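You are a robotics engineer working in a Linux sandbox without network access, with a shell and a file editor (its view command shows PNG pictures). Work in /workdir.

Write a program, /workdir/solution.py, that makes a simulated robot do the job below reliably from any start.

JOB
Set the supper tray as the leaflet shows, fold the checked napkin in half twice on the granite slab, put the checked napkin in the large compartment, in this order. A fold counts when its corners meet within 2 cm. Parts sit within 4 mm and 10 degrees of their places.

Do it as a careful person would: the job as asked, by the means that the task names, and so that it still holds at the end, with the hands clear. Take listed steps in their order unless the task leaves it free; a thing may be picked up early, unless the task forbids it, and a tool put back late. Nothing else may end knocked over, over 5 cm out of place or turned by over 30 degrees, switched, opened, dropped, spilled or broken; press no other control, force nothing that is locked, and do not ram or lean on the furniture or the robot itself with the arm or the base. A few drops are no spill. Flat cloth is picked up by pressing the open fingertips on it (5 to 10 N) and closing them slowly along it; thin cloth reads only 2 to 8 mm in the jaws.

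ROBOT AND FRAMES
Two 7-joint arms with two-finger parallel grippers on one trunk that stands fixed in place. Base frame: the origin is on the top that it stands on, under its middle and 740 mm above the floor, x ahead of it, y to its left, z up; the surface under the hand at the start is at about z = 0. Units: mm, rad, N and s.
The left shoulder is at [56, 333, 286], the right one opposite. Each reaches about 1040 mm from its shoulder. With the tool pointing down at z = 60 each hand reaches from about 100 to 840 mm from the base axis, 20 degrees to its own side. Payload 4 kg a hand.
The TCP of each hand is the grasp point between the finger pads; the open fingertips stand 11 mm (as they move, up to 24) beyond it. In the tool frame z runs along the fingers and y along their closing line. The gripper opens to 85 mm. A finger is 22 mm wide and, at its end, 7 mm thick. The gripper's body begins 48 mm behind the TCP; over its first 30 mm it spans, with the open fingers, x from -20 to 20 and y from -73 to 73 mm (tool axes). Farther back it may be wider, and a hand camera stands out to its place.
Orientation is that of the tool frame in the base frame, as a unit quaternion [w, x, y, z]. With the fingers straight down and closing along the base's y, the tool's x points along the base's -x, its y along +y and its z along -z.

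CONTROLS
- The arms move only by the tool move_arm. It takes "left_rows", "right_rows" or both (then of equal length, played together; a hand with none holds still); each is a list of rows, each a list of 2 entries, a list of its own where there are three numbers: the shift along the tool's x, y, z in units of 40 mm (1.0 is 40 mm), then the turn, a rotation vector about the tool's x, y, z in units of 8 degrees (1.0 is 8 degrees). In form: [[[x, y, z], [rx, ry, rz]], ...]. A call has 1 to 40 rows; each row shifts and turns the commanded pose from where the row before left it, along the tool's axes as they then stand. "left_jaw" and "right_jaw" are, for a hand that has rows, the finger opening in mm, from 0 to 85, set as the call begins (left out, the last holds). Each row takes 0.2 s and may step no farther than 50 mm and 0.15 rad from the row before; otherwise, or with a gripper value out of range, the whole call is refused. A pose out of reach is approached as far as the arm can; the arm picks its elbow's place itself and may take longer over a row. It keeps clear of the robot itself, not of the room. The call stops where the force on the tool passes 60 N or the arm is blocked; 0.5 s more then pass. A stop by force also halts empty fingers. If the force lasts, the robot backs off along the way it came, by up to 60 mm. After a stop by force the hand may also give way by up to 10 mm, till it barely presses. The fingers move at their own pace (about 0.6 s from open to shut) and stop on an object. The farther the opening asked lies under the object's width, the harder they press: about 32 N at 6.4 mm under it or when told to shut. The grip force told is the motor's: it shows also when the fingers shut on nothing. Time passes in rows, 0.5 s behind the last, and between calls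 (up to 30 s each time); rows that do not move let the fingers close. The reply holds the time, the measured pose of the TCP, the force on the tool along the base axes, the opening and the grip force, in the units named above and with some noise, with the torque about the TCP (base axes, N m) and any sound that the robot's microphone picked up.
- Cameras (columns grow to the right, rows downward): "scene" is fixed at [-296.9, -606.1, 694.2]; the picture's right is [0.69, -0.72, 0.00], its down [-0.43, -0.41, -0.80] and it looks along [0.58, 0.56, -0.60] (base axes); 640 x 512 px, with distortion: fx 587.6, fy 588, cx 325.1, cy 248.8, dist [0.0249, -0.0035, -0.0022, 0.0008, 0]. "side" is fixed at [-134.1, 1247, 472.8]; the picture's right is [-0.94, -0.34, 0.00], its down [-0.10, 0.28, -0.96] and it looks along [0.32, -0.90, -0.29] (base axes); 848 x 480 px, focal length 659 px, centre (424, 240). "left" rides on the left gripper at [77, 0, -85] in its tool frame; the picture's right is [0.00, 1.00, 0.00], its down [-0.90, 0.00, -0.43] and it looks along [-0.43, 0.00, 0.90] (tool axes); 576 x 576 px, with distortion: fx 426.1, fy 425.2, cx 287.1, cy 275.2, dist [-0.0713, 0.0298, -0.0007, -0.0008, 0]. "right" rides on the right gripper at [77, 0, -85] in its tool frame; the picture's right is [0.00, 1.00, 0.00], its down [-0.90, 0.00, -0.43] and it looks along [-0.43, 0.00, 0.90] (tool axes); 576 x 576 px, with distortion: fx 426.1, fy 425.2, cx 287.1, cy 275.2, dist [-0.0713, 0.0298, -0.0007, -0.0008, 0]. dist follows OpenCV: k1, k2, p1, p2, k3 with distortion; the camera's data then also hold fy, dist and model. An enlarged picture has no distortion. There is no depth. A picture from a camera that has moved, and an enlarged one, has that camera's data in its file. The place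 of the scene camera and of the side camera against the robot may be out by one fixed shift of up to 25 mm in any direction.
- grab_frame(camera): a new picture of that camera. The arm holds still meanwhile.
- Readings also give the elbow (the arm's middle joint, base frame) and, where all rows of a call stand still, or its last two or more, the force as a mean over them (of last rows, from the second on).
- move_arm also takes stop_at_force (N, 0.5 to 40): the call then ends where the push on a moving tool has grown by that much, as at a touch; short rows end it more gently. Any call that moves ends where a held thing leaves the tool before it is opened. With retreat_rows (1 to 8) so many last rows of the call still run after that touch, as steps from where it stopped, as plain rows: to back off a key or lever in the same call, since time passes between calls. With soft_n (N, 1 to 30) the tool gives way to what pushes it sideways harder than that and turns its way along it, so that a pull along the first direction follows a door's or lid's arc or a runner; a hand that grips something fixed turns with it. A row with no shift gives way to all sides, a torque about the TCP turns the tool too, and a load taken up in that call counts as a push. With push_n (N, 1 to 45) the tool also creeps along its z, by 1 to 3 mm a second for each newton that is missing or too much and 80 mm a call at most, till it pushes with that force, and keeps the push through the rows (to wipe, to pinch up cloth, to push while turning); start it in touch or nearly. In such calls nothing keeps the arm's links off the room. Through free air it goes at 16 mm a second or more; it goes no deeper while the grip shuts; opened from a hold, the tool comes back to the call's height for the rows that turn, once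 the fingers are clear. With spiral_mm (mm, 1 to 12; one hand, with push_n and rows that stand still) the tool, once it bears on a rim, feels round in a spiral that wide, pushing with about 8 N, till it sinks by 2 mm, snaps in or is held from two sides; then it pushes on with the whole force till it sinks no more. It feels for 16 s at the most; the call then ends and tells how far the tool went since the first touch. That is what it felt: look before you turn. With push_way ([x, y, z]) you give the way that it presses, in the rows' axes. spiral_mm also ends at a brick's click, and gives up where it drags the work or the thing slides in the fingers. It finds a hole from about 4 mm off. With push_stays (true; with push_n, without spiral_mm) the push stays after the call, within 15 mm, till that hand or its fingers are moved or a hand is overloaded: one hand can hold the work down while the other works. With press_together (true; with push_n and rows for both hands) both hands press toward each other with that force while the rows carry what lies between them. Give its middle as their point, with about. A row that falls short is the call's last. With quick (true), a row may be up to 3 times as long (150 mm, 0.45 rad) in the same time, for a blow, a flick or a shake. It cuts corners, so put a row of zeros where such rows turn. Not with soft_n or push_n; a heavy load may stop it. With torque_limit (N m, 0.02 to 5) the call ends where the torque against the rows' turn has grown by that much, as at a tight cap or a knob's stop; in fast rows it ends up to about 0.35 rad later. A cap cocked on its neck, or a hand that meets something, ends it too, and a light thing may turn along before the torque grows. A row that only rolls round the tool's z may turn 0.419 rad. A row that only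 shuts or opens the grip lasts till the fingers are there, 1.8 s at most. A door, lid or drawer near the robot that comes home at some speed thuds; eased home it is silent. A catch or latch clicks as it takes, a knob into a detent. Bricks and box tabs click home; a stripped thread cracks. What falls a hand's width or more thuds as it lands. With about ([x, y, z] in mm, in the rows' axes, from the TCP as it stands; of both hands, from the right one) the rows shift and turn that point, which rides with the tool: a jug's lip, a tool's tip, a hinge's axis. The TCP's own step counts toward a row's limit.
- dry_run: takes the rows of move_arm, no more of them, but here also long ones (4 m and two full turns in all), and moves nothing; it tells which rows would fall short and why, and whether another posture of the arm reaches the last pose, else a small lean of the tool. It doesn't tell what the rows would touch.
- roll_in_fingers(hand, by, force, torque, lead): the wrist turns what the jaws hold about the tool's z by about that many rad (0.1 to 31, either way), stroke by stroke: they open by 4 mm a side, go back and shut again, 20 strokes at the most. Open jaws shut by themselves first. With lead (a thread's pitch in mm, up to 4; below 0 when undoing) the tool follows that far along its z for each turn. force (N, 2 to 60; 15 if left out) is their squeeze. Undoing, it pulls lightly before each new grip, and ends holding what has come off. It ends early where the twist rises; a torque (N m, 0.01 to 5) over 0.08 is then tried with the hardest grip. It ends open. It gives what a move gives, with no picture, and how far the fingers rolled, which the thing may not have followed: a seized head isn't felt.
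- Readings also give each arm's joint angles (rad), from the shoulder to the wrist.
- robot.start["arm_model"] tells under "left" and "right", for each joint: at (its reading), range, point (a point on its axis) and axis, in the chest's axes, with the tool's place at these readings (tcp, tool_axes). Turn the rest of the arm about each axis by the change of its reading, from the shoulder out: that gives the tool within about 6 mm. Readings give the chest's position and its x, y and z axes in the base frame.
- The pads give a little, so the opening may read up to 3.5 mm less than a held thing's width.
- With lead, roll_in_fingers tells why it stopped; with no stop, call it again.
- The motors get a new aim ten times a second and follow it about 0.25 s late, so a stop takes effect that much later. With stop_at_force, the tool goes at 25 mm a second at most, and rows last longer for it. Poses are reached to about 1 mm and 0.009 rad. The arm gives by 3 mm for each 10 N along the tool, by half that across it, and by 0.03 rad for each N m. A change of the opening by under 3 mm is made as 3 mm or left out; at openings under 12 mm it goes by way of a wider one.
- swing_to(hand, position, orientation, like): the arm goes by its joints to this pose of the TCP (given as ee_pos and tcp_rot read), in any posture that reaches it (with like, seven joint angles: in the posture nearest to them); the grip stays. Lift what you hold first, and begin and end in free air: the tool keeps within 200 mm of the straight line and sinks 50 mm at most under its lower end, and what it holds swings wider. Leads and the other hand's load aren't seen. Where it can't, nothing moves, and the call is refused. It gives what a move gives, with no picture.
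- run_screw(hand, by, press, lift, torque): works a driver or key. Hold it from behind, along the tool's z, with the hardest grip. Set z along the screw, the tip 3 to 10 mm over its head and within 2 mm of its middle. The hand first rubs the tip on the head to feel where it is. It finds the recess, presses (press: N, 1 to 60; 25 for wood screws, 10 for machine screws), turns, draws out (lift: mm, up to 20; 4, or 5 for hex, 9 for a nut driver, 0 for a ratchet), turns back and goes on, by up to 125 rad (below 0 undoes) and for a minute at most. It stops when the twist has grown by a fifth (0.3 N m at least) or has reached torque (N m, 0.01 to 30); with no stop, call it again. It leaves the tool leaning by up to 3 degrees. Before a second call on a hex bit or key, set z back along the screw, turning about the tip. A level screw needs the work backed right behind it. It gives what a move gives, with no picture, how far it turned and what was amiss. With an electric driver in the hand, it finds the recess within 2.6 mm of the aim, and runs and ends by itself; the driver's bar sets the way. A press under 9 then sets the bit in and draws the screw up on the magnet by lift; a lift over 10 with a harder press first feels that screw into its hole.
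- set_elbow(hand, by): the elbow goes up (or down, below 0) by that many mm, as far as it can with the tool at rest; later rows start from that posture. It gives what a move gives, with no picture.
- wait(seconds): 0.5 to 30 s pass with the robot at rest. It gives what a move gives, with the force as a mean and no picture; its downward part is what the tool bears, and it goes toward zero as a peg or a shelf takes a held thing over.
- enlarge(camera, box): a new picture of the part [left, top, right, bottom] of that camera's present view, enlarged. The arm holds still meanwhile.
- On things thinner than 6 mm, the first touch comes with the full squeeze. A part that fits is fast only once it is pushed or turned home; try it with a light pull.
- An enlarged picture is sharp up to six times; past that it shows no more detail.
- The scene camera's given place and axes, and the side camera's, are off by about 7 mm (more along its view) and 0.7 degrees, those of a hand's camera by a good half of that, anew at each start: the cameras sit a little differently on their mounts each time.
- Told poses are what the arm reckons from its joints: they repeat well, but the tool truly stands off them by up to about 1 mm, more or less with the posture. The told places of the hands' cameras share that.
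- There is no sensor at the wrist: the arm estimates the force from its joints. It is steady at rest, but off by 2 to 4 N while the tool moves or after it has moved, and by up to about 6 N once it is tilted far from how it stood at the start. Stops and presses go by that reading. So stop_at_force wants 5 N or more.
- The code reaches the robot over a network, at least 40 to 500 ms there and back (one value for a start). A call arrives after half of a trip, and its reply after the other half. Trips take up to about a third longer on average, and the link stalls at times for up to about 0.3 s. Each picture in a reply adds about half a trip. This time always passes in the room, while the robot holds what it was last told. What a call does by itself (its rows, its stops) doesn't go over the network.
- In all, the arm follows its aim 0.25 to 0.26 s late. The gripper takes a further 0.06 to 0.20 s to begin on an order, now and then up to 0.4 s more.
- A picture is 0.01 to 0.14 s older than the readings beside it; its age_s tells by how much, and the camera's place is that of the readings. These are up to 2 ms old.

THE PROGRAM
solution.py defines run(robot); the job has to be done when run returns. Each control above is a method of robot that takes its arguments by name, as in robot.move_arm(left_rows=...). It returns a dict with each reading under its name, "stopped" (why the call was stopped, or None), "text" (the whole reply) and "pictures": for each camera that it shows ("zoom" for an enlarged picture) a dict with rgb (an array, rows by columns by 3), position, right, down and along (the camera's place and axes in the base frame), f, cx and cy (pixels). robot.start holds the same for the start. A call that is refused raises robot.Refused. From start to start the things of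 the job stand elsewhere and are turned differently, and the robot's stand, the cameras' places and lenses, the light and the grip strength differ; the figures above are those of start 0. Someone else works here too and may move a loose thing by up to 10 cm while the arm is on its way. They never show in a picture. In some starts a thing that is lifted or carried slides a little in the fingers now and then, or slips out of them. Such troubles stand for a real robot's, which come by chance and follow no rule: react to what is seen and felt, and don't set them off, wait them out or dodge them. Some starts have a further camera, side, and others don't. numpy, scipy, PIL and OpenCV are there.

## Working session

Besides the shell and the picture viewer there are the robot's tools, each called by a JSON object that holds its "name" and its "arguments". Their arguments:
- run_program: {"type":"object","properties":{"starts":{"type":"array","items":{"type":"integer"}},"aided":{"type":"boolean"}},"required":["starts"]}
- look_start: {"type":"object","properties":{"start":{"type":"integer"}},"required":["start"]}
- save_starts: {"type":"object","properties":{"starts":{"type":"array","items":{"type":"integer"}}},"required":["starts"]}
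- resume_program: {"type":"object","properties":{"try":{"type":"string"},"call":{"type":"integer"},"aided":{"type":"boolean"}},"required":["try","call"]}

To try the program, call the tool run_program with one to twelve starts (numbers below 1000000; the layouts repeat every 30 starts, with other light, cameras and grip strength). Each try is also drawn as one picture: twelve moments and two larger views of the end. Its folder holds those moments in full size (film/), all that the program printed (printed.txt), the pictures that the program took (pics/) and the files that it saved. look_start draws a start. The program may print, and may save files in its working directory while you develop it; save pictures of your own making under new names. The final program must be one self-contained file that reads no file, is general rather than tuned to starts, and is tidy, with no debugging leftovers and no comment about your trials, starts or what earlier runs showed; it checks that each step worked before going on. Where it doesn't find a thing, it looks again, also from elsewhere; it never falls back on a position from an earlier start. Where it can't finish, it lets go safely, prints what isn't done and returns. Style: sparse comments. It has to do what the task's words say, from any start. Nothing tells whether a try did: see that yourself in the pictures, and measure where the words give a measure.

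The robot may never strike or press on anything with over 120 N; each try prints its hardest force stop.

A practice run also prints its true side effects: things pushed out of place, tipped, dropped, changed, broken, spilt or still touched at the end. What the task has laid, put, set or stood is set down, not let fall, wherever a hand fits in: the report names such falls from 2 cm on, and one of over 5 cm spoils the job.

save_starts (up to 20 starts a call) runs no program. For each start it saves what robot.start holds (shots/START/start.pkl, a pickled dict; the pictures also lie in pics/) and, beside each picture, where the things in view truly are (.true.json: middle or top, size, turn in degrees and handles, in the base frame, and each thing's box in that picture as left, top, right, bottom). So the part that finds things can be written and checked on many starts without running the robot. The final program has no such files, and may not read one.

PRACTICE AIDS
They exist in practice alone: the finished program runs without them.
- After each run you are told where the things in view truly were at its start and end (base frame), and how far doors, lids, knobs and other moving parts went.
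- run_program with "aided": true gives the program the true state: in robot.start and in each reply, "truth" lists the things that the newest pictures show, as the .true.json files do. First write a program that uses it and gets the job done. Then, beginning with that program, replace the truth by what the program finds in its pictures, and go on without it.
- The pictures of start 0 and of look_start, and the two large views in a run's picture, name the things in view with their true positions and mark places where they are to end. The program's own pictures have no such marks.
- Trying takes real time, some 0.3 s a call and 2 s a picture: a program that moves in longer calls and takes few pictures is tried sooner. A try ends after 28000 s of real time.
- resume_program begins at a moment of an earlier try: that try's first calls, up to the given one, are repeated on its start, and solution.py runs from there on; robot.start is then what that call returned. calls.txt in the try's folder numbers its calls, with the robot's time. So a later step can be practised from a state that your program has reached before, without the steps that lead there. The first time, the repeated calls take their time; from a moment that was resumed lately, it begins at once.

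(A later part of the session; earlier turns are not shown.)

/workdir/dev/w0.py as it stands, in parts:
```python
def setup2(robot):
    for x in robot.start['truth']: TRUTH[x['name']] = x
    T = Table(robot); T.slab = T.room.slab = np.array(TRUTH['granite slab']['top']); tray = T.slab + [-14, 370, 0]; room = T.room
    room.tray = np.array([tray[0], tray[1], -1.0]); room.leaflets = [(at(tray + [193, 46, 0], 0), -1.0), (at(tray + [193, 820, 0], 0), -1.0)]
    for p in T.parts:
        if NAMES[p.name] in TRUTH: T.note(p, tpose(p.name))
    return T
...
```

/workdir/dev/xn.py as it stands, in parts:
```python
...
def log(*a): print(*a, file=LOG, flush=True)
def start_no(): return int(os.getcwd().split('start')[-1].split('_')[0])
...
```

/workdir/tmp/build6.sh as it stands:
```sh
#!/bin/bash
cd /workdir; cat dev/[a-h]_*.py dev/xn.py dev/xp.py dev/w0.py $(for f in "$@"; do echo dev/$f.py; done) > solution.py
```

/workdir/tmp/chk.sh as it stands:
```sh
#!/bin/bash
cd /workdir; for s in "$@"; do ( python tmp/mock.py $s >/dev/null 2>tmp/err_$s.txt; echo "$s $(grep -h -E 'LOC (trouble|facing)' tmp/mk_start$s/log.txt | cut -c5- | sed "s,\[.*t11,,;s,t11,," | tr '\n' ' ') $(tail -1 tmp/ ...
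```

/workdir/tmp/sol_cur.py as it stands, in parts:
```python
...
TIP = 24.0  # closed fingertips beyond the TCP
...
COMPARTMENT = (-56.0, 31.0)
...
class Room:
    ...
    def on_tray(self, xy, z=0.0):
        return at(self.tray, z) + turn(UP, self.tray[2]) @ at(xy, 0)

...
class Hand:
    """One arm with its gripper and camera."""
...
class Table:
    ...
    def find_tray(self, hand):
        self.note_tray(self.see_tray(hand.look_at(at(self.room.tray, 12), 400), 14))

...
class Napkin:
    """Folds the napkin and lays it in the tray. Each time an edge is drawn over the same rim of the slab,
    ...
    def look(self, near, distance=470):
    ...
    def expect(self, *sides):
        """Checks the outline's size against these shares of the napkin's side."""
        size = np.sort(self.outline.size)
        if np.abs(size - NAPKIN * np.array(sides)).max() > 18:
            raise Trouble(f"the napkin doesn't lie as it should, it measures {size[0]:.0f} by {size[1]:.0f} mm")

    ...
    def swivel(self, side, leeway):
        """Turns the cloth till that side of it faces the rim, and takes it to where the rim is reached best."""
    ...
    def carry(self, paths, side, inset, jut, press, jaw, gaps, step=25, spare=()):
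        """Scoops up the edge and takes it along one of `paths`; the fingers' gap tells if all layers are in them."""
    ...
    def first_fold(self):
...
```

View /workdir/tmp/m1.png

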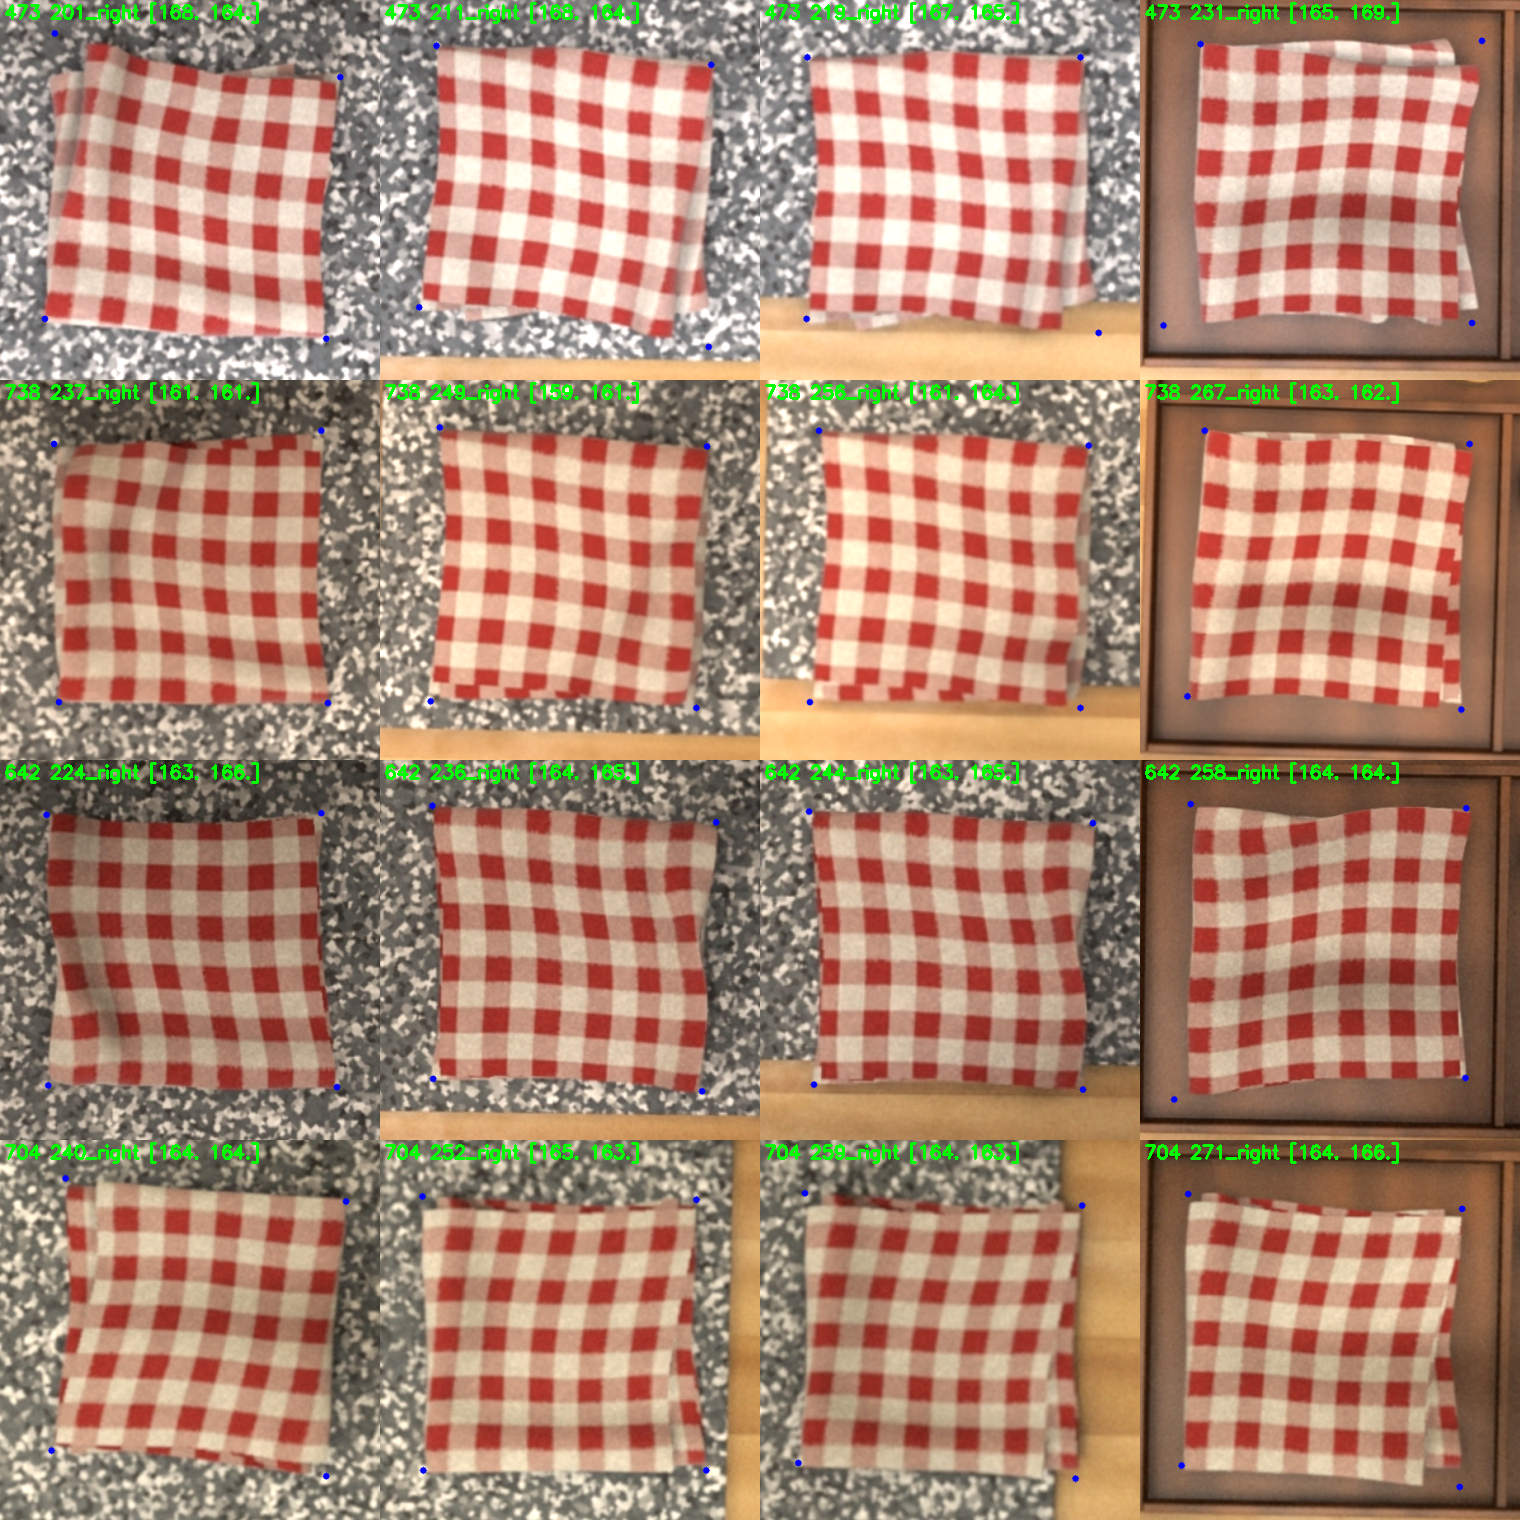

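```bash
cd /workdir && cat > dev/wq.py <<'EOF'

_reach = Hand.reach
def _reach2(H, options, jaw, spare=()):
    path = _reach(H, options, jaw, spare)
    if len(path) > 8:
        print('PATH', [round(o[0], 2) for o in options if o[1] is path], [i for i, o in enumerate(options) if o[1] is path])
        for p, r in path[4:]: print('   ', (p + TIP * r[:, 2]).round(), 'back', (-r[:, 2]).round(2), 'cam', r[:, 0].round(2))
    return path
Hand.reach = _reach2
EOF
bash tmp/build6.sh w1 wq; for s in 3 1 0; do echo "=== $s"; python tmp/mock.py $s 2>&1 | awk '/PATH/{n++} n==2 || /PATH/'; done; rm -rf tmp/mk_start*
```

```text
=== 3
PATH [0.6] [3]
PATH [0.4] [2]
    [ 190. -662.   22.] back [-0.7  0.   0.7] cam [-0. -1.  0.]
    [ 198. -662.   32.] back [-0.5  0.   0.8] cam [-0. -1. -0.]
    [ 205. -663.   43.] back [-0.4  0.   0.9] cam [-0. -1. -0.]
    [ 221. -663.   52.] back [-0.1  0.   1. ] cam [-0. -1.  0.]
    [ 237. -663.   63.] back [ 0.1 -0.   1. ] cam [-0. -1. -0.]
    [ 281. -664.   63.] back [ 0.3 -0.   1. ] cam [-0. -1. -0.]
    [ 325. -665.   64.] back [ 0.5 -0.   0.9] cam [-0. -1. -0.]
    [ 371. -666.   55.] back [ 0.5 -0.   0.9] cam [-0. -1. -0.]
    [ 416. -666.   46.] back [ 0.5 -0.   0.9] cam [-0. -1. -0.]
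    [ 462. -667.   36.] back [ 0.5 -0.   0.9] cam [-0. -1.  0.]
    [ 464. -667.   26.] back [ 0.5 -0.   0.9] cam [-0. -1. -0.]
    [ 466. -668.   26.] back [ 0.5 -0.   0.9] cam [-0. -1. -0.]
    [ 468. -668.   26.] back [ 0.5 -0.   0.9] cam [-0. -1.  0.]
    [ 470. -668.   26.] back [ 0.5 -0.   0.9] cam [-0. -1. -0.]
    [ 472. -669.   26.] back [ 0.5 -0.   0.9] cam [-0. -1. -0.]
    [ 474. -669.   26.] back [ 0.5 -0.   0.9] cam [-0. -1.  0.]
PATH [np.float64(0.22)] [9]
=== 1
PATH [0.75] [2]
PATH [0.16] [0]
    [ 192. -755.   22.] back [-0.7  0.   0.7] cam [-0. -1.  0.]
    [ 200. -756.   32.] back [-0.5  0.   0.8] cam [-0. -1. -0.]
    [ 207. -756.   43.] back [-0.4  0.   0.9] cam [-0. -1.  0.]
    [ 223. -756.   52.] back [-0.1  0.   1. ] cam [-0. -1.  0.]
    [ 239. -756.   63.] back [ 0.1 -0.   1. ] cam [-0. -1. -0.]
    [ 283. -757.   63.] back [ 0.3 -0.   0.9] cam [-0. -1.  0.]
    [ 327. -758.   64.] back [ 0.5 -0.   0.9] cam [-0. -1. -0.]
    [ 373. -759.   54.] back [ 0.5 -0.   0.8] cam [-0. -1. -0.]
    [ 418. -759.   45.] back [ 0.6 -0.   0.8] cam [-0. -1. -0.]
    [ 464. -760.   36.] back [0.5 0.1 0.8] cam [ 0.  -1.   0.1]
    [ 466. -760.   26.] back [0.5 0.1 0.8] cam [ 0.  -1.   0.1]
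    [ 468. -761.   26.] back [0.5 0.1 0.8] cam [ 0.  -1.   0.1]
    [ 470. -761.   26.] back [0.5 0.1 0.8] cam [ 0.  -1.   0.1]
    [ 472. -761.   27.] back [0.5 0.1 0.8] cam [ 0.  -1.   0.1]
    [ 474. -762.   26.] back [0.5 0.1 0.9] cam [ 0.  -1.   0.1]
    [ 476. -762.   26.] back [0.5 0.  0.9] cam [ 0. -1.  0.]
PATH [np.float64(0.22)] [9]
=== 0
PATH [0.11] [0]
PATH [0.0] [0]
    [ 370. -420.   22.] back [-0.  -0.7  0.7] cam [ 1. -0.  0.]
    [ 371. -412.   32.] back [-0.  -0.5  0.8] cam [ 1. -0.  0.]
    [ 371. -405.   43.] back [-0.  -0.4  0.9] cam [ 1. -0.  0.]
    [ 371. -389.   52.] back [-0.  -0.1  1. ] cam [ 1. -0. -0.]
    [ 371. -373.   64.] back [0.  0.1 1. ] cam [ 1. -0. -0.]
    [ 372. -332.   63.] back [0.  0.3 0.9] cam [ 1. -0. -0.]
    [ 373. -291.   63.] back [0.  0.5 0.9] cam [ 1. -0. -0.]
    [ 373. -248.   54.] back [0.  0.5 0.8] cam [ 1. -0. -0.]
    [ 374. -204.   45.] back [0.  0.6 0.8] cam [ 1. -0. -0.]
    [ 375. -160.   37.] back [0.  0.6 0.8] cam [ 1. -0. -0.]
    [ 375. -159.   27.] back [0.  0.6 0.8] cam [ 1. -0. -0.]
    [ 375. -157.   27.] back [0.  0.6 0.8] cam [ 1. -0. -0.]
    [ 376. -155.   27.] back [0.  0.6 0.8] cam [ 1. -0. -0.]
    [ 376. -153.   27.] back [0.  0.6 0.8] cam [ 1. -0. -0.]
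    [ 376. -151.   27.] back [0.  0.6 0.8] cam [ 1. -0. -0.]
    [ 377. -149.   26.] back [0.  0.5 0.9] cam [ 1. -0. -0.]
PATH [np.float64(0.0)] [15]
```

```bash
cd /workdir && cat > dev/w10.py <<'EOF'

VARIANTS = [dict(end=1, inset=68, rise=52, short=10, drift=0, lay=68), dict(end=-1, inset=54, rise=52, short=8, drift=-1.5, lay=64),
            dict(end=-1, inset=68, rise=36, short=8, drift=-1.5, lay=64)]
def run(robot):
    T = setup2(robot); N = Napkin(T); V = VARIANTS[(start_no() // 30) % len(VARIANTS)]; log('LOC variant', start_no() % 30, list(V.values()))
    try:
        N.first_fold()
        side = V['end'] * N.aside
        N.swivel(side, 60)
        paths = partial(N.fold_paths, side, slant=0, pivot=0, rise=V['rise'], short=V['short'], drift=V['drift'])
        N.carry(paths, side, inset=V['inset'], jut=10.5, press=48, jaw=24, gaps=(1.75, 2.5))
        N.look(N.centre + 80 * N.inward, 380); N.expect(0.5, 0.5)
        T.find_tray(N.hand); N.swivel(N.inward, 80)
        N.carry(N.lay_paths, -side, inset=V['lay'], jut=12.5, press=48, jaw=40, gaps=(2.45, 4.2), step=16, spare=("tray",))
        N.look(N.room.on_tray(COMPARTMENT), 330); N.expect(0.5, 0.5)
    except Trouble as e: log('LOC trouble', e)
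EOF
bash tmp/build6.sh w10; bash tmp/chk.sh 17283 17281 17314 17346 17373 17376; python - <<'EOF'
L=[3,4,5,1,6,9,12,22,26,14,16,28]
print([17280+30*i+l for i,l in enumerate(L)], (17280//30)%3)
EOF
```

```text
17281 facing -91  
17283 facing -91  
17314 facing -90  
17346 facing -91  
17376 facing -91  
17373 facing -91  
[17283, 17314, 17345, 17371, 17406, 17439, 17472, 17512, 17546, 17564, 17596, 17638] 0
```

{"name": "run_program", "arguments": {"starts": [17283,17314,17345,17371,17406,17439,17472,17512,17546,17564,17596,17638], "aided": true}}

```text
start 17283: the program ran to its end; ended at 313 s after 124 calls; force stops 0; side effects: none; picture: runs/069_start17283/film.png
truly, at the start (base frame, mm): soup cup middle [98.0, -72.0, 34.0], turned -141.0 degrees; soup cup cover middle [260.0, -11.0, 17.0], turned -125.0 degrees; salt pot middle [429.0, 120.0, 27.0], turned 133.0 degrees; pepper pot middle [475.0, 150.0, 27.0], turned -144.0 degrees; relish dish middle [401.0, -43.0, 16.0], turned -117.0 degrees; beech soup spoon middle [228.0, 78.0, 7.0], turned -80.0 degrees; checked napkin middle [371.0, -594.0, 8.0], its own corners [[209.0, -422.0, 9.0], [202.0, -746.0, 9.0], [525.0, -759.0, 9.0], [532.0, -436.0, 9.0]], 100% lying open; granite slab top [371.0, -593.0, 8.0], turned -91.0 degrees; large compartment top [301.0, -192.0, 6.0], turned -91.0 degrees; supper tray middle [357.0, -223.0, 9.0], turned -91.0 degrees; leaflet middle [646.0, -178.0, 133.0], turned -91.0 degrees
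truly, at the end (base frame, mm): soup cup middle [98.0, -72.0, 34.0], turned -141.0 degrees; soup cup cover middle [260.0, -11.0, 17.0], turned -125.0 degrees; salt pot middle [429.0, 120.0, 27.0], turned 133.0 degrees; pepper pot middle [475.0, 150.0, 27.0], turned -144.0 degrees; relish dish middle [401.0, -43.0, 16.0], turned -117.0 degrees; beech soup spoon middle [228.0, 78.0, 7.0], turned -80.0 degrees; checked napkin middle [295.0, -186.0, 12.0], its own corners [[378.0, -273.0, 8.0], [364.0, -258.0, 7.0], [368.0, -257.0, 7.0], [369.0, -265.0, 12.0]], 27% lying open; granite slab top [371.0, -593.0, 8.0], turned -91.0 degrees; large compartment top [301.0, -192.0, 6.0], turned -91.0 degrees; supper tray middle [357.0, -223.0, 9.0], turned -91.0 degrees; leaflet middle [646.0, -178.0, 133.0], turned -91.0 degrees; white pizza box left back ear middle [241.0, 707.0, 2.0], turned to 0.0 degrees (shut 90.0, open 0.0)
truly, parts that move: white pizza box left back ear turns from 90 (shut) to 0 (open) degrees: 0 at the start, 0 to 0 on the way, 0 at the end

start 17314: the program ran to its end; ended at 307 s after 123 calls; force stops 0; side effects: none; picture: runs/069_start17314/film.png
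truly, at the start (base frame, mm): soup cup middle [143.0, 6.0, 34.0], turned -72.0 degrees; soup cup cover middle [373.0, -22.0, 17.0], turned -105.0 degrees; salt pot middle [442.0, 121.0, 27.0], turned -176.0 degrees; pepper pot middle [480.0, 65.0, 27.0], turned 71.0 degrees; relish dish middle [505.0, 169.0, 16.0], turned 58.0 degrees; beech soup spoon middle [283.0, 100.0, 7.0], turned -77.0 degrees; checked napkin middle [371.0, -594.0, 8.0], its own corners [[209.0, -422.0, 9.0], [202.0, -746.0, 9.0], [525.0, -759.0, 9.0], [532.0, -436.0, 9.0]], 100% lying open; granite slab top [371.0, -593.0, 8.0], turned -91.0 degrees; large compartment top [301.0, -192.0, 6.0], turned -91.0 degrees; supper tray middle [357.0, -223.0, 9.0], turned -91.0 degrees; leaflet middle [646.0, -178.0, 133.0], turned -91.0 degrees
truly, at the end (base frame, mm): soup cup middle [143.0, 6.0, 34.0], turned -72.0 degrees; soup cup cover middle [373.0, -22.0, 17.0], turned -105.0 degrees; salt pot middle [442.0, 121.0, 27.0], turned -176.0 degrees; pepper pot middle [480.0, 65.0, 27.0], turned 71.0 degrees; relish dish middle [505.0, 169.0, 16.0], turned 58.0 degrees; beech soup spoon middle [283.0, 100.0, 7.0], turned -77.0 degrees; checked napkin middle [307.0, -187.0, 11.0], its own corners [[230.0, -273.0, 7.0], [232.0, -262.0, 8.0], [229.0, -251.0, 9.0], [244.0, -269.0, 7.0]], 27% lying open; granite slab top [371.0, -593.0, 8.0], turned -91.0 degrees; large compartment top [301.0, -192.0, 6.0], turned -91.0 degrees; supper tray middle [357.0, -223.0, 9.0], turned -91.0 degrees; leaflet middle [646.0, -178.0, 133.0], turned -91.0 degrees

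start 17345: the program ran to its end; ended at 220 s after 82 calls; force stops 0; side effects: none; picture: runs/069_start17345/film.png
truly, at the start (base frame, mm): soup cup middle [110.0, -59.0, 34.0], turned 23.0 degrees; soup cup cover middle [252.0, 16.0, 17.0], turned -70.0 degrees; salt pot middle [445.0, 111.0, 27.0], turned 111.0 degrees; pepper pot middle [484.0, 57.0, 27.0], turned -123.0 degrees; relish dish middle [511.0, 169.0, 16.0], turned 139.0 degrees; beech soup spoon middle [249.0, 84.0, 7.0], turned -122.0 degrees; checked napkin middle [371.0, -594.0, 8.0], its own corners [[209.0, -422.0, 9.0], [202.0, -746.0, 9.0], [525.0, -759.0, 9.0], [532.0, -436.0, 9.0]], 100% lying open; granite slab top [371.0, -593.0, 8.0], turned -91.0 degrees; large compartment top [301.0, -192.0, 6.0], turned -91.0 degrees; leaflet middle [646.0, -178.0, 133.0], turned -91.0 degrees; supper tray middle [357.0, -223.0, 9.0], turned -91.0 degrees; empanada middle [422.0, 271.0, 23.0], turned -88.0 degrees
truly, at the end (base frame, mm): soup cup middle [110.0, -59.0, 34.0], turned 23.0 degrees; soup cup cover middle [252.0, 16.0, 17.0], turned -70.0 degrees; salt pot middle [445.0, 111.0, 27.0], turned 111.0 degrees; pepper pot middle [484.0, 57.0, 27.0], turned -123.0 degrees; relish dish middle [511.0, 169.0, 16.0], turned 139.0 degrees; beech soup spoon middle [249.0, 84.0, 7.0], turned -122.0 degrees; checked napkin middle [304.0, -194.0, 11.0], its own corners [[230.0, -280.0, 7.0], [233.0, -276.0, 9.0], [231.0, -267.0, 9.0], [239.0, -268.0, 7.0]], 27% lying open; granite slab top [371.0, -593.0, 8.0], turned -91.0 degrees; large compartment top [301.0, -192.0, 6.0], turned -91.0 degrees; supper tray middle [357.0, -223.0, 9.0], turned -91.0 degrees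; leaflet middle [646.0, -178.0, 133.0], turned -91.0 degrees; white pizza box left back ear middle [241.0, 707.0, 2.0], turned to 0.0 degrees (shut 90.0, open 0.0)
truly, parts that move: white pizza box back wall turns from 90 (shut) to 0 (open) degrees: -0 at the start, -0 to -0 on the way, -0 at the end; white pizza box left back ear turns from 90 (shut) to 0 (open) degrees: 0 at the start, 0 to 0 on the way, 0 at the end; white pizza box lid turns from 90 (shut) to 0 (open) degrees: 0 at the start, 0 to 0 on the way, 0 at the end; white pizza box left lid wing turns from 90 (shut) to 0 (open) degrees: 0 at the start, 0 to 0 on the way, 0 at the end; white pizza box left side turns from 90 (shut) to 0 (open) degrees: 0 at the start, 0 to 0 on the way, 0 at the end; white pizza box right back ear turns from 90 (shut) to 0 (open) degrees: 0 at the start, 0 to 0 on the way, 0 at the end

start 17371: the program ran to its end; ended at 180 s after 79 calls; force stops 0; side effects: none; picture: runs/069_start17371/film.png
truly, at the start (base frame, mm): soup cup middle [119.0, -215.0, 34.0], turned -61.0 degrees; soup cup cover middle [304.0, -238.0, 17.0], turned -103.0 degrees; salt pot middle [503.0, -54.0, 27.0], turned 155.0 degrees; pepper pot middle [505.0, -152.0, 27.0], turned -71.0 degrees; relish dish middle [434.0, -202.0, 16.0], turned -82.0 degrees; beech soup spoon middle [233.0, -122.0, 7.0], turned -121.0 degrees; checked napkin middle [371.0, -806.0, 8.0], its own corners [[209.0, -634.0, 9.0], [202.0, -958.0, 9.0], [525.0, -972.0, 9.0], [532.0, -648.0, 9.0]], 100% lying open; granite slab top [371.0, -806.0, 8.0], turned -91.0 degrees; large compartment top [301.0, -404.0, 6.0], turned -91.0 degrees; empanada middle [422.0, 59.0, 23.0],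 turned -88.0 degrees; empanada middle [340.0, 60.0, 23.0], turned -97.0 degrees; walnut board middle [340.0, 60.0, 6.0], turned -91.0 degrees; empanada middle [258.0, 61.0, 23.0], turned -86.0 degrees; leaflet middle [646.0, -390.0, 133.0], turned -91.0 degrees; supper tray middle [357.0, -435.0, 9.0], turned -91.0 degrees; white pizza box inner wall middle [352.0, 198.0, 2.0], turned to 0.0 degrees (shut 90.0, open 0.0)
truly, at the end (base frame, mm): soup cup middle [119.0, -215.0, 34.0], turned -61.0 degrees; soup cup cover middle [304.0, -238.0, 17.0], turned -103.0 degrees; salt pot middle [503.0, -54.0, 27.0], turned 155.0 degrees; pepper pot middle [505.0, -152.0, 27.0], turned -71.0 degrees; relish dish middle [434.0, -202.0, 16.0], turned -82.0 degrees; beech soup spoon middle [233.0, -122.0, 7.0], turned -121.0 degrees; checked napkin middle [295.0, -411.0, 11.0], its own corners [[375.0, -495.0, 9.0], [366.0, -488.0, 8.0], [368.0, -489.0, 7.0], [364.0, -487.0, 10.0]], 27% lying open; granite slab top [371.0, -806.0, 8.0], turned -91.0 degrees; large compartment top [301.0, -404.0, 6.0], turned -91.0 degrees; supper tray middle [357.0, -435.0, 9.0], turned -91.0 degrees; leaflet middle [646.0, -390.0, 133.0], turned -91.0 degrees
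truly, parts that move: white pizza box inner wall turns from 90 (shut) to 0 (open) degrees: 0 at the start, 0 to 0 on the way, 0 at the end

start 17406: the program ran to its end; ended at 213 s after 79 calls; force stops 0; side effects: none; picture: runs/069_start17406/film.png
truly, at the start (base frame, mm): soup cup middle [106.0, -219.0, 34.0], turned -32.0 degrees; soup cup cover middle [248.0, -190.0, 17.0], turned -114.0 degrees; salt pot middle [501.0, -48.0, 27.0], turned 130.0 degrees; pepper pot middle [455.0, -117.0, 27.0], turned -36.0 degrees; relish dish middle [396.0, -270.0, 16.0], turned -95.0 degrees; beech soup spoon middle [216.0, -116.0, 7.0], turned -87.0 degrees; checked napkin middle [371.0, -806.0, 8.0], its own corners [[209.0, -634.0, 9.0], [202.0, -958.0, 9.0], [525.0, -972.0, 9.0], [532.0, -648.0, 9.0]], 100% lying open; granite slab top [371.0, -806.0, 8.0], turned -91.0 degrees; large compartment top [301.0, -404.0, 6.0], turned -91.0 degrees; empanada middle [422.0, 59.0, 23.0], turned -88.0 degrees; leaflet middle [646.0, -390.0, 133.0], turned -91.0 degrees; supper tray middle [357.0, -435.0, 9.0], turned -91.0 degrees; empanada middle [340.0, 60.0, 23.0], turned -97.0 degrees; walnut board middle [340.0, 60.0, 6.0], turned -91.0 degrees; white pizza box right front ear middle [468.0, 249.0, 2.0], turned to -0.0 degrees (shut 90.0, open 0.0); white pizza box inner wall middle [352.0, 198.0, 2.0], turned to 0.0 degrees (shut 90.0, open 0.0)
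truly, at the end (base frame, mm): soup cup middle [106.0, -219.0, 34.0], turned -32.0 degrees; soup cup cover middle [248.0, -190.0, 17.0], turned -114.0 degrees; salt pot middle [501.0, -48.0, 27.0], turned 130.0 degrees; pepper pot middle [455.0, -117.0, 27.0], turned -36.0 degrees; relish dish middle [396.0, -270.0, 16.0], turned -95.0 degrees; beech soup spoon middle [216.0, -116.0, 7.0], turned -87.0 degrees; checked napkin middle [309.0, -407.0, 12.0], its own corners [[231.0, -486.0, 7.0], [227.0, -479.0, 8.0], [225.0, -474.0, 8.0], [243.0, -479.0, 7.0]], 26% lying open; granite slab top [371.0, -806.0, 8.0], turned -91.0 degrees; large compartment top [301.0, -404.0, 6.0], turned -91.0 degrees; supper tray middle [357.0, -435.0, 9.0], turned -91.0 degrees; leaflet middle [646.0, -390.0, 133.0], turned -91.0 degrees
truly, parts that move: white pizza box right front ear turns from 90 (shut) to 0 (open) degrees: -0 at the start, -0 to -0 on the way, -0 at the end; white pizza box inner wall turns from 90 (shut) to 0 (open) degrees: 0 at the start, 0 to 0 on the way, 0 at the end; white pizza box lid turns from 90 (shut) to 0 (open) degrees: 0 at the start, 0 to 0 on the way, 0 at the end; white pizza box right lid wing turns from 90 (shut) to 0 (open) degrees: 0 at the start, 0 to 0 on the way, 0 at the end; white pizza box back wall turns from 90 (shut) to 0 (open) degrees: -0 at the start, -0 to -0 on the way, -0 at the end

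start 17439: the program ran to its end; ended at 201 s after 79 calls; force stops 0; side effects: none; picture: runs/069_start17439/film.png
truly, at the start (base frame, mm): soup cup middle [107.0, -208.0, 34.0], turned 19.0 degrees; soup cup cover middle [346.0, -248.0, 17.0], turned -91.0 degrees; salt pot middle [568.0, -109.0, 27.0], turned 78.0 degrees; pepper pot middle [482.0, -127.0, 27.0], turned -70.0 degrees; relish dish middle [422.0, -176.0, 16.0], turned -74.0 degrees; beech soup spoon middle [200.0, -110.0, 7.0], turned 21.0 degrees; checked napkin middle [371.0, -806.0, 8.0], its own corners [[209.0, -634.0, 9.0], [202.0, -958.0, 9.0], [525.0, -972.0, 9.0], [532.0, -648.0, 9.0]], 100% lying open; granite slab top [371.0, -806.0, 8.0], turned -91.0 degrees; large compartment top [301.0, -404.0, 6.0], turned -91.0 degrees; leaflet middle [650.0, -391.0, 133.0], turned -91.0 degrees; empanada middle [422.0, 59.0, 23.0], turned -88.0 degrees; empanada middle [340.0, 60.0, 23.0], turned -97.0 degrees; supper tray middle [357.0, -435.0, 9.0], turned -91.0 degrees; walnut board middle [340.0, 60.0, 6.0], turned -91.0 degrees; empanada middle [258.0, 61.0, 23.0], turned -86.0 degrees; white pizza box inner wall middle [352.0, 198.0, 2.0], turned to 0.0 degrees (shut 90.0, open 0.0)
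truly, at the end (base frame, mm): soup cup middle [107.0, -208.0, 34.0], turned 19.0 degrees; soup cup cover middle [346.0, -248.0, 17.0], turned -91.0 degrees; salt pot middle [568.0, -109.0, 27.0], turned 78.0 degrees; pepper pot middle [482.0, -127.0, 27.0], turned -70.0 degrees; relish dish middle [422.0, -176.0, 16.0], turned -74.0 degrees; beech soup spoon middle [200.0, -110.0, 7.0], turned 21.0 degrees; checked napkin middle [302.0, -408.0, 11.0], its own corners [[231.0, -492.0, 8.0], [238.0, -492.0, 9.0], [233.0, -486.0, 9.0], [237.0, -487.0, 7.0]], 27% lying open; granite slab top [371.0, -806.0, 8.0], turned -91.0 degrees; large compartment top [301.0, -404.0, 6.0], turned -91.0 degrees; supper tray middle [357.0, -435.0, 9.0], turned -91.0 degrees; leaflet middle [650.0, -391.0, 133.0], turned -91.0 degrees
truly, parts that move: white pizza box inner wall turns from 90 (shut) to 0 (open) degrees: 0 at the start, 0 to 0 on the way, 0 at the end; white pizza box lid flap turns from 90 (shut) to 0 (open) degrees: 0 at the start, 0 to 0 on the way, 0 at the end; white pizza box left lid wing turns from 90 (shut) to 0 (open) degrees: 0 at the start, 0 to 0 on the way, 0 at the end; white pizza box lid turns from 90 (shut) to 0 (open) degrees: 0 at the start, 0 to 0 on the way, 0 at the end; white pizza box back wall turns from 90 (shut) to 0 (open) degrees: -0 at the start, -0 to -0 on the way, -0 at the end; white pizza box left back ear turns from 90 (shut) to 0 (open) degrees: 0 at the start, 0 to 0 on the way, 0 at the end

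start 17472: the program ran to its end; ended at 200 s after 84 calls; force stops 0; side effects: none; picture: runs/069_start17472/film.png
truly, at the start (base frame, mm): soup cup middle [121.0, -45.0, 34.0], turned -26.0 degrees; soup cup cover middle [259.0, -2.0, 17.0], turned -118.0 degrees; salt pot middle [594.0, 133.0, 27.0], turned -79.0 degrees; pepper pot middle [515.0, 101.0, 27.0], turned 33.0 degrees; relish dish middle [453.0, -16.0, 16.0], turned -111.0 degrees; beech soup spoon middle [292.0, 63.0, 7.0], turned -116.0 degrees; checked napkin middle [371.0, -594.0, 8.0], its own corners [[209.0, -422.0, 9.0], [202.0, -746.0, 9.0], [525.0, -759.0, 9.0], [532.0, -436.0, 9.0]], 100% lying open; granite slab top [371.0, -593.0, 8.0], turned -91.0 degrees; large compartment top [301.0, -192.0, 6.0], turned -91.0 degrees; leaflet middle [646.0, -178.0, 133.0], turned -91.0 degrees; supper tray middle [357.0, -223.0, 9.0], turned -91.0 degrees; empanada middle [422.0, 271.0, 23.0], turned -88.0 degrees; empanada middle [340.0, 272.0, 23.0], turned -97.0 degrees; walnut board middle [340.0, 272.0, 6.0], turned -91.0 degrees
truly, at the end (base frame, mm): soup cup middle [121.0, -45.0, 34.0], turned -26.0 degrees; soup cup cover middle [259.0, -2.0, 17.0], turned -118.0 degrees; salt pot middle [594.0, 133.0, 27.0], turned -79.0 degrees; pepper pot middle [515.0, 101.0, 27.0], turned 33.0 degrees; relish dish middle [453.0, -16.0, 16.0], turned -111.0 degrees; beech soup spoon middle [292.0, 63.0, 7.0], turned -116.0 degrees; checked napkin middle [294.0, -186.0, 11.0], its own corners [[371.0, -266.0, 8.0], [366.0, -264.0, 8.0], [368.0, -266.0, 7.0], [362.0, -261.0, 12.0]], 27% lying open; granite slab top [371.0, -593.0, 8.0], turned -91.0 degrees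; large compartment top [301.0, -192.0, 6.0], turned -91.0 degrees; supper tray middle [357.0, -223.0, 9.0], turned -91.0 degrees; leaflet middle [646.0, -178.0, 133.0], turned -91.0 degrees
truly, parts that move: white pizza box left back ear turns from 90 (shut) to 0 (open) degrees: 0 at the start, 0 to 0 on the way, 0 at the end; white pizza box left lid wing turns from 90 (shut) to 0 (open) degrees: 0 at the start, 0 to 0 on the way, 0 at the end; white pizza box back wall turns from 90 (shut) to 0 (open) degrees: -0 at the start, -0 to -0 on the way, -0 at the end; white pizza box lid turns from 90 (shut) to 0 (open) degrees: 0 at the start, 0 to 0 on the way, 0 at the end; white pizza box left side turns from 90 (shut) to 0 (open) degrees: 0 at the start, 0 to 0 on the way, 0 at the end

start 17512: the program ran to its end; ended at 222 s after 84 calls; force stops 0; side effects: none; picture: runs/069_start17512/film.png
truly, at the start (base frame, mm): soup cup middle [120.0, -70.0, 34.0], turned -105.0 degrees; soup cup cover middle [257.0, 24.0, 17.0], turned -81.0 degrees; salt pot middle [445.0, 122.0, 27.0], turned -149.0 degrees; pepper pot middle [578.0, 142.0, 27.0], turned -150.0 degrees; relish dish middle [476.0, 1.0, 16.0], turned -73.0 degrees; beech soup spoon middle [237.0, 124.0, 7.0], turned -114.0 degrees; checked napkin middle [371.0, -594.0, 8.0], its own corners [[209.0, -422.0, 9.0], [202.0, -746.0, 9.0], [525.0, -759.0, 9.0], [532.0, -436.0, 9.0]], 100% lying open; granite slab top [371.0, -593.0, 8.0], turned -91.0 degrees; large compartment top [301.0, -192.0, 6.0], turned -91.0 degrees; supper tray middle [357.0, -223.0, 9.0], turned -91.0 degrees; leaflet middle [646.0, -178.0, 133.0], turned -91.0 degrees; empanada middle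 [422.0, 271.0, 23.0], turned -88.0 degrees; empanada middle [340.0, 272.0, 23.0], turned -97.0 degrees; walnut board middle [340.0, 272.0, 6.0], turned -91.0 degrees; empanada middle [258.0, 273.0, 23.0], turned -86.0 degrees
truly, at the end (base frame, mm): soup cup middle [120.0, -70.0, 34.0], turned -105.0 degrees; soup cup cover middle [257.0, 24.0, 17.0], turned -81.0 degrees; salt pot middle [445.0, 122.0, 27.0], turned -149.0 degrees; pepper pot middle [578.0, 142.0, 27.0], turned -150.0 degrees; relish dish middle [476.0, 1.0, 16.0], turned -73.0 degrees; beech soup spoon middle [237.0, 124.0, 7.0], turned -114.0 degrees; checked napkin middle [307.0, -193.0, 11.0], its own corners [[228.0, -270.0, 7.0], [237.0, -266.0, 9.0], [228.0, -265.0, 9.0], [236.0, -269.0, 7.0]], 27% lying open; granite slab top [371.0, -593.0, 8.0], turned -91.0 degrees; large compartment top [301.0, -192.0, 6.0], turned -91.0 degrees; supper tray middle [357.0, -223.0, 9.0], turned -91.0 degrees; leaflet middle [646.0, -178.0, 133.0], turned -91.0 degrees; white pizza box left back ear middle [241.0, 707.0, 2.0], turned to 0.0 degrees (shut 90.0, open 0.0)
truly, parts that move: white pizza box left back ear turns from 90 (shut) to 0 (open) degrees: 0 at the start, 0 to 0 on the way, 0 at the end

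start 17546: the program ran to its end; ended at 213 s after 82 calls; force stops 0; side effects: none; picture: runs/069_start17546/film.png
truly, at the start (base frame, mm): soup cup middle [155.0, -86.0, 34.0], turned -70.0 degrees; soup cup cover middle [416.0, -2.0, 17.0], turned -118.0 degrees; salt pot middle [424.0, 116.0, 27.0], turned -150.0 degrees; pepper pot middle [484.0, 66.0, 27.0], turned -64.0 degrees; relish dish middle [564.0, 147.0, 16.0], turned -78.0 degrees; beech soup spoon middle [161.0, 123.0, 7.0], turned 74.0 degrees; checked napkin middle [371.0, -594.0, 8.0], its own corners [[209.0, -422.0, 9.0], [202.0, -746.0, 9.0], [525.0, -759.0, 9.0], [532.0, -436.0, 9.0]], 100% lying open; granite slab top [371.0, -593.0, 8.0], turned -91.0 degrees; large compartment top [301.0, -192.0, 6.0], turned -91.0 degrees; supper tray middle [357.0, -223.0, 9.0], turned -91.0 degrees; leaflet middle [646.0, -178.0, 133.0], turned -91.0 degrees
truly, at the end (base frame, mm): soup cup middle [155.0, -86.0, 34.0], turned -70.0 degrees; soup cup cover middle [416.0, -2.0, 17.0], turned -118.0 degrees; salt pot middle [424.0, 116.0, 27.0], turned -150.0 degrees; pepper pot middle [484.0, 66.0, 27.0], turned -64.0 degrees; relish dish middle [564.0, 147.0, 16.0], turned -78.0 degrees; beech soup spoon middle [161.0, 123.0, 7.0], turned 74.0 degrees; checked napkin middle [304.0, -195.0, 12.0], its own corners [[228.0, -281.0, 8.0], [237.0, -271.0, 9.0], [233.0, -273.0, 10.0], [236.0, -272.0, 7.0]], 26% lying open; granite slab top [371.0, -593.0, 8.0], turned -91.0 degrees; large compartment top [301.0, -192.0, 6.0], turned -91.0 degrees; supper tray middle [357.0, -223.0, 9.0], turned -91.0 degrees; leaflet middle [646.0, -178.0, 133.0], turned -91.0 degrees
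truly, parts that move: white pizza box left back ear turns from 90 (shut) to 0 (open) degrees: 0 at the start, 0 to 0 on the way, 0 at the end

start 17564: the program ran to its end; ended at 292 s after 123 calls; force stops 0; side effects: none; picture: runs/069_start17564/film.png
truly, at the start (base frame, mm): soup cup middle [97.0, -179.0, 34.0], turned -37.0 degrees; soup cup cover middle [307.0, -244.0, 17.0], turned -122.0 degrees; salt pot middle [528.0, -63.0, 27.0], turned 163.0 degrees; pepper pot middle [450.0, -117.0, 27.0], turned -31.0 degrees; relish dish middle [458.0, -218.0, 16.0], turned -88.0 degrees; beech soup spoon middle [292.0, -150.0, 7.0], turned -113.0 degrees; checked napkin middle [371.0, -806.0, 8.0], its own corners [[209.0, -634.0, 9.0], [202.0, -958.0, 9.0], [525.0, -972.0, 9.0], [532.0, -648.0, 9.0]], 100% lying open; granite slab top [371.0, -806.0, 8.0], turned -91.0 degrees; large compartment top [301.0, -404.0, 6.0], turned -91.0 degrees; empanada middle [422.0, 59.0, 23.0], turned -88.0 degrees; empanada middle [340.0, 60.0, 23.0], turned -97.0 degrees; walnut board middle [340.0, 60.0, 6.0], turned -91.0 degrees; empanada middle [258.0, 61.0, 23.0], turned -86.0 degrees; supper tray middle [357.0, -435.0, 9.0], turned -91.0 degrees; white pizza box inner wall middle [352.0, 198.0, 2.0], turned to 0.0 degrees (shut 90.0, open 0.0); leaflet middle [646.0, -390.0, 133.0], turned -91.0 degrees
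truly, at the end (base frame, mm): soup cup middle [97.0, -179.0, 34.0], turned -37.0 degrees; soup cup cover middle [307.0, -244.0, 17.0], turned -122.0 degrees; salt pot middle [528.0, -63.0, 27.0], turned 163.0 degrees; pepper pot middle [450.0, -117.0, 27.0], turned -31.0 degrees; relish dish middle [458.0, -218.0, 16.0], turned -88.0 degrees; beech soup spoon middle [292.0, -150.0, 7.0], turned -113.0 degrees; checked napkin middle [294.0, -401.0, 12.0], its own corners [[369.0, -487.0, 7.0], [369.0, -470.0, 8.0], [372.0, -473.0, 7.0], [365.0, -476.0, 11.0]], 27% lying open; granite slab top [371.0, -806.0, 8.0], turned -91.0 degrees; large compartment top [301.0, -404.0, 6.0], turned -91.0 degrees; supper tray middle [357.0, -435.0, 9.0], turned -91.0 degrees; leaflet middle [646.0, -390.0, 133.0], turned -91.0 degrees
truly, parts that move: white pizza box inner wall turns from 90 (shut) to 0 (open) degrees: 0 at the start, 0 to 0 on the way, 0 at the end

start 17596: the program ran to its end; ended at 187 s after 79 calls; force stops 0; side effects: none; picture: runs/069_start17596/film.png
truly, at the start (base frame, mm): soup cup middle [97.0, -202.0, 34.0], turned 72.0 degrees; soup cup cover middle [323.0, -232.0, 17.0], turned -104.0 degrees; salt pot middle [460.0, -61.0, 27.0], turned 78.0 degrees; pepper pot middle [474.0, -133.0, 27.0], turned -166.0 degrees; relish dish middle [448.0, -217.0, 16.0], turned -80.0 degrees; beech soup spoon middle [227.0, -91.0, 7.0], turned -148.0 degrees; checked napkin middle [371.0, -806.0, 8.0], its own corners [[209.0, -634.0, 9.0], [202.0, -958.0, 9.0], [525.0, -972.0, 9.0], [532.0, -648.0, 9.0]], 100% lying open; granite slab top [371.0, -806.0, 8.0], turned -91.0 degrees; large compartment top [301.0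, -404.0, 6.0], turned -91.0 degrees; supper tray middle [357.0, -435.0, 9.0], turned -91.0 degrees; empanada middle [422.0, 59.0, 23.0], turned -88.0 degrees; empanada middle [340.0, 60.0, 23.0], turned -97.0 degrees; leaflet middle [646.0, -390.0, 133.0], turned -91.0 degrees; walnut board middle [340.0, 60.0, 6.0], turned -91.0 degrees; empanada middle [258.0, 61.0, 23.0], turned -86.0 degrees; white pizza box inner wall middle [352.0, 198.0, 2.0], turned to 0.0 degrees (shut 90.0, open 0.0)
truly, at the end (base frame, mm): soup cup middle [97.0, -202.0, 34.0], turned 72.0 degrees; soup cup cover middle [323.0, -232.0, 17.0], turned -104.0 degrees; salt pot middle [460.0, -61.0, 27.0], turned 78.0 degrees; pepper pot middle [474.0, -133.0, 27.0], turned -166.0 degrees; relish dish middle [448.0, -217.0, 16.0], turned -80.0 degrees; beech soup spoon middle [227.0, -91.0, 7.0], turned -148.0 degrees; checked napkin middle [314.0, -401.0, 12.0], its own corners [[233.0, -478.0, 7.0], [235.0, -471.0, 8.0], [226.0, -465.0, 8.0], [246.0, -478.0, 7.0]], 28% lying open; granite slab top [371.0, -806.0, 8.0], turned -91.0 degrees; large compartment top [301.0, -404.0, 6.0], turned -91.0 degrees; supper tray middle [357.0, -435.0, 9.0], turned -91.0 degrees; leaflet middle [646.0, -390.0, 133.0], turned -91.0 degrees
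truly, parts that move: white pizza box inner wall turns from 90 (shut) to 0 (open) degrees: 0 at the start, 0 to 0 on the way, 0 at the end

start 17638: the program ran to its end; ended at 197 s after 79 calls; force stops 0; side effects: none; picture: runs/069_start17638/film.png
truly, at the start (base frame, mm): soup cup middle [113.0, -175.0, 34.0], turned 51.0 degrees; soup cup cover middle [316.0, -242.0, 17.0], turned -103.0 degrees; salt pot middle [465.0, -84.0, 27.0], turned 67.0 degrees; pepper pot middle [591.0, -55.0, 27.0], turned -56.0 degrees; relish dish middle [516.0, -141.0, 16.0], turned -36.0 degrees; beech soup spoon middle [335.0, -143.0, 7.0], turned -98.0 degrees; checked napkin middle [371.0, -806.0, 8.0], its own corners [[209.0, -634.0, 9.0], [202.0, -958.0, 9.0], [525.0, -972.0, 9.0], [532.0, -648.0, 9.0]], 100% lying open; granite slab top [371.0, -806.0, 8.0], turned -91.0 degrees; large compartment top [301.0, -404.0, 6.0], turned -91.0 degrees; leaflet middle [646.0, -390.0, 133.0], turned -91.0 degrees; supper tray middle [357.0, -435.0, 9.0], turned -91.0 degrees; empanada middle [422.0, 59.0, 23.0], turned -88.0 degrees; empanada middle [340.0, 60.0, 23.0], turned -97.0 degrees; walnut board middle [340.0, 60.0, 6.0], turned -91.0 degrees; empanada middle [258.0, 61.0, 23.0], turned -86.0 degrees; white pizza box inner wall middle [352.0, 198.0, 2.0], turned to 0.0 degrees (shut 90.0, open 0.0)
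truly, at the end (base frame, mm): soup cup middle [113.0, -175.0, 34.0], turned 51.0 degrees; soup cup cover middle [316.0, -242.0, 17.0], turned -103.0 degrees; salt pot middle [465.0, -84.0, 27.0], turned 67.0 degrees; pepper pot middle [591.0, -55.0, 27.0], turned -56.0 degrees; relish dish middle [516.0, -141.0, 16.0], turned -36.0 degrees; beech soup spoon middle [335.0, -143.0, 7.0], turned -98.0 degrees; checked napkin middle [301.0, -407.0, 14.0], its own corners [[226.0, -487.0, 8.0], [236.0, -484.0, 9.0], [231.0, -479.0, 9.0], [239.0, -479.0, 7.0]], 26% lying open; granite slab top [371.0, -806.0, 8.0], turned -91.0 degrees; large compartment top [301.0, -404.0, 6.0], turned -91.0 degrees; supper tray middle [357.0, -435.0, 9.0], turned -91.0 degrees; leaflet middle [646.0, -390.0, 133.0], turned -91.0 degrees
truly, parts that move: white pizza box inner wall turns from 90 (shut) to 0 (open) degrees: 0 at the start, 0 to 0 on the way, 0 at the end; white pizza box lid flap turns from 90 (shut) to 0 (open) degrees: 0 at the start, 0 to 0 on the way, 0 at the end; white pizza box left lid wing turns from 90 (shut) to 0 (open) degrees: 0 at the start, 0 to 0 on the way, 0 at the end; white pizza box lid turns from 90 (shut) to 0 (open) degrees: 0 at the start, 0 to 0 on the way, 0 at the end; white pizza box left back ear turns from 90 (shut) to 0 (open) degrees: 0 at the start, 0 to 0 on the way, 0 at the end; white pizza box back wall turns from 90 (shut) to 0 (open) degrees: -0 at the start, -0 to -0 on the way, -0 at the end
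```

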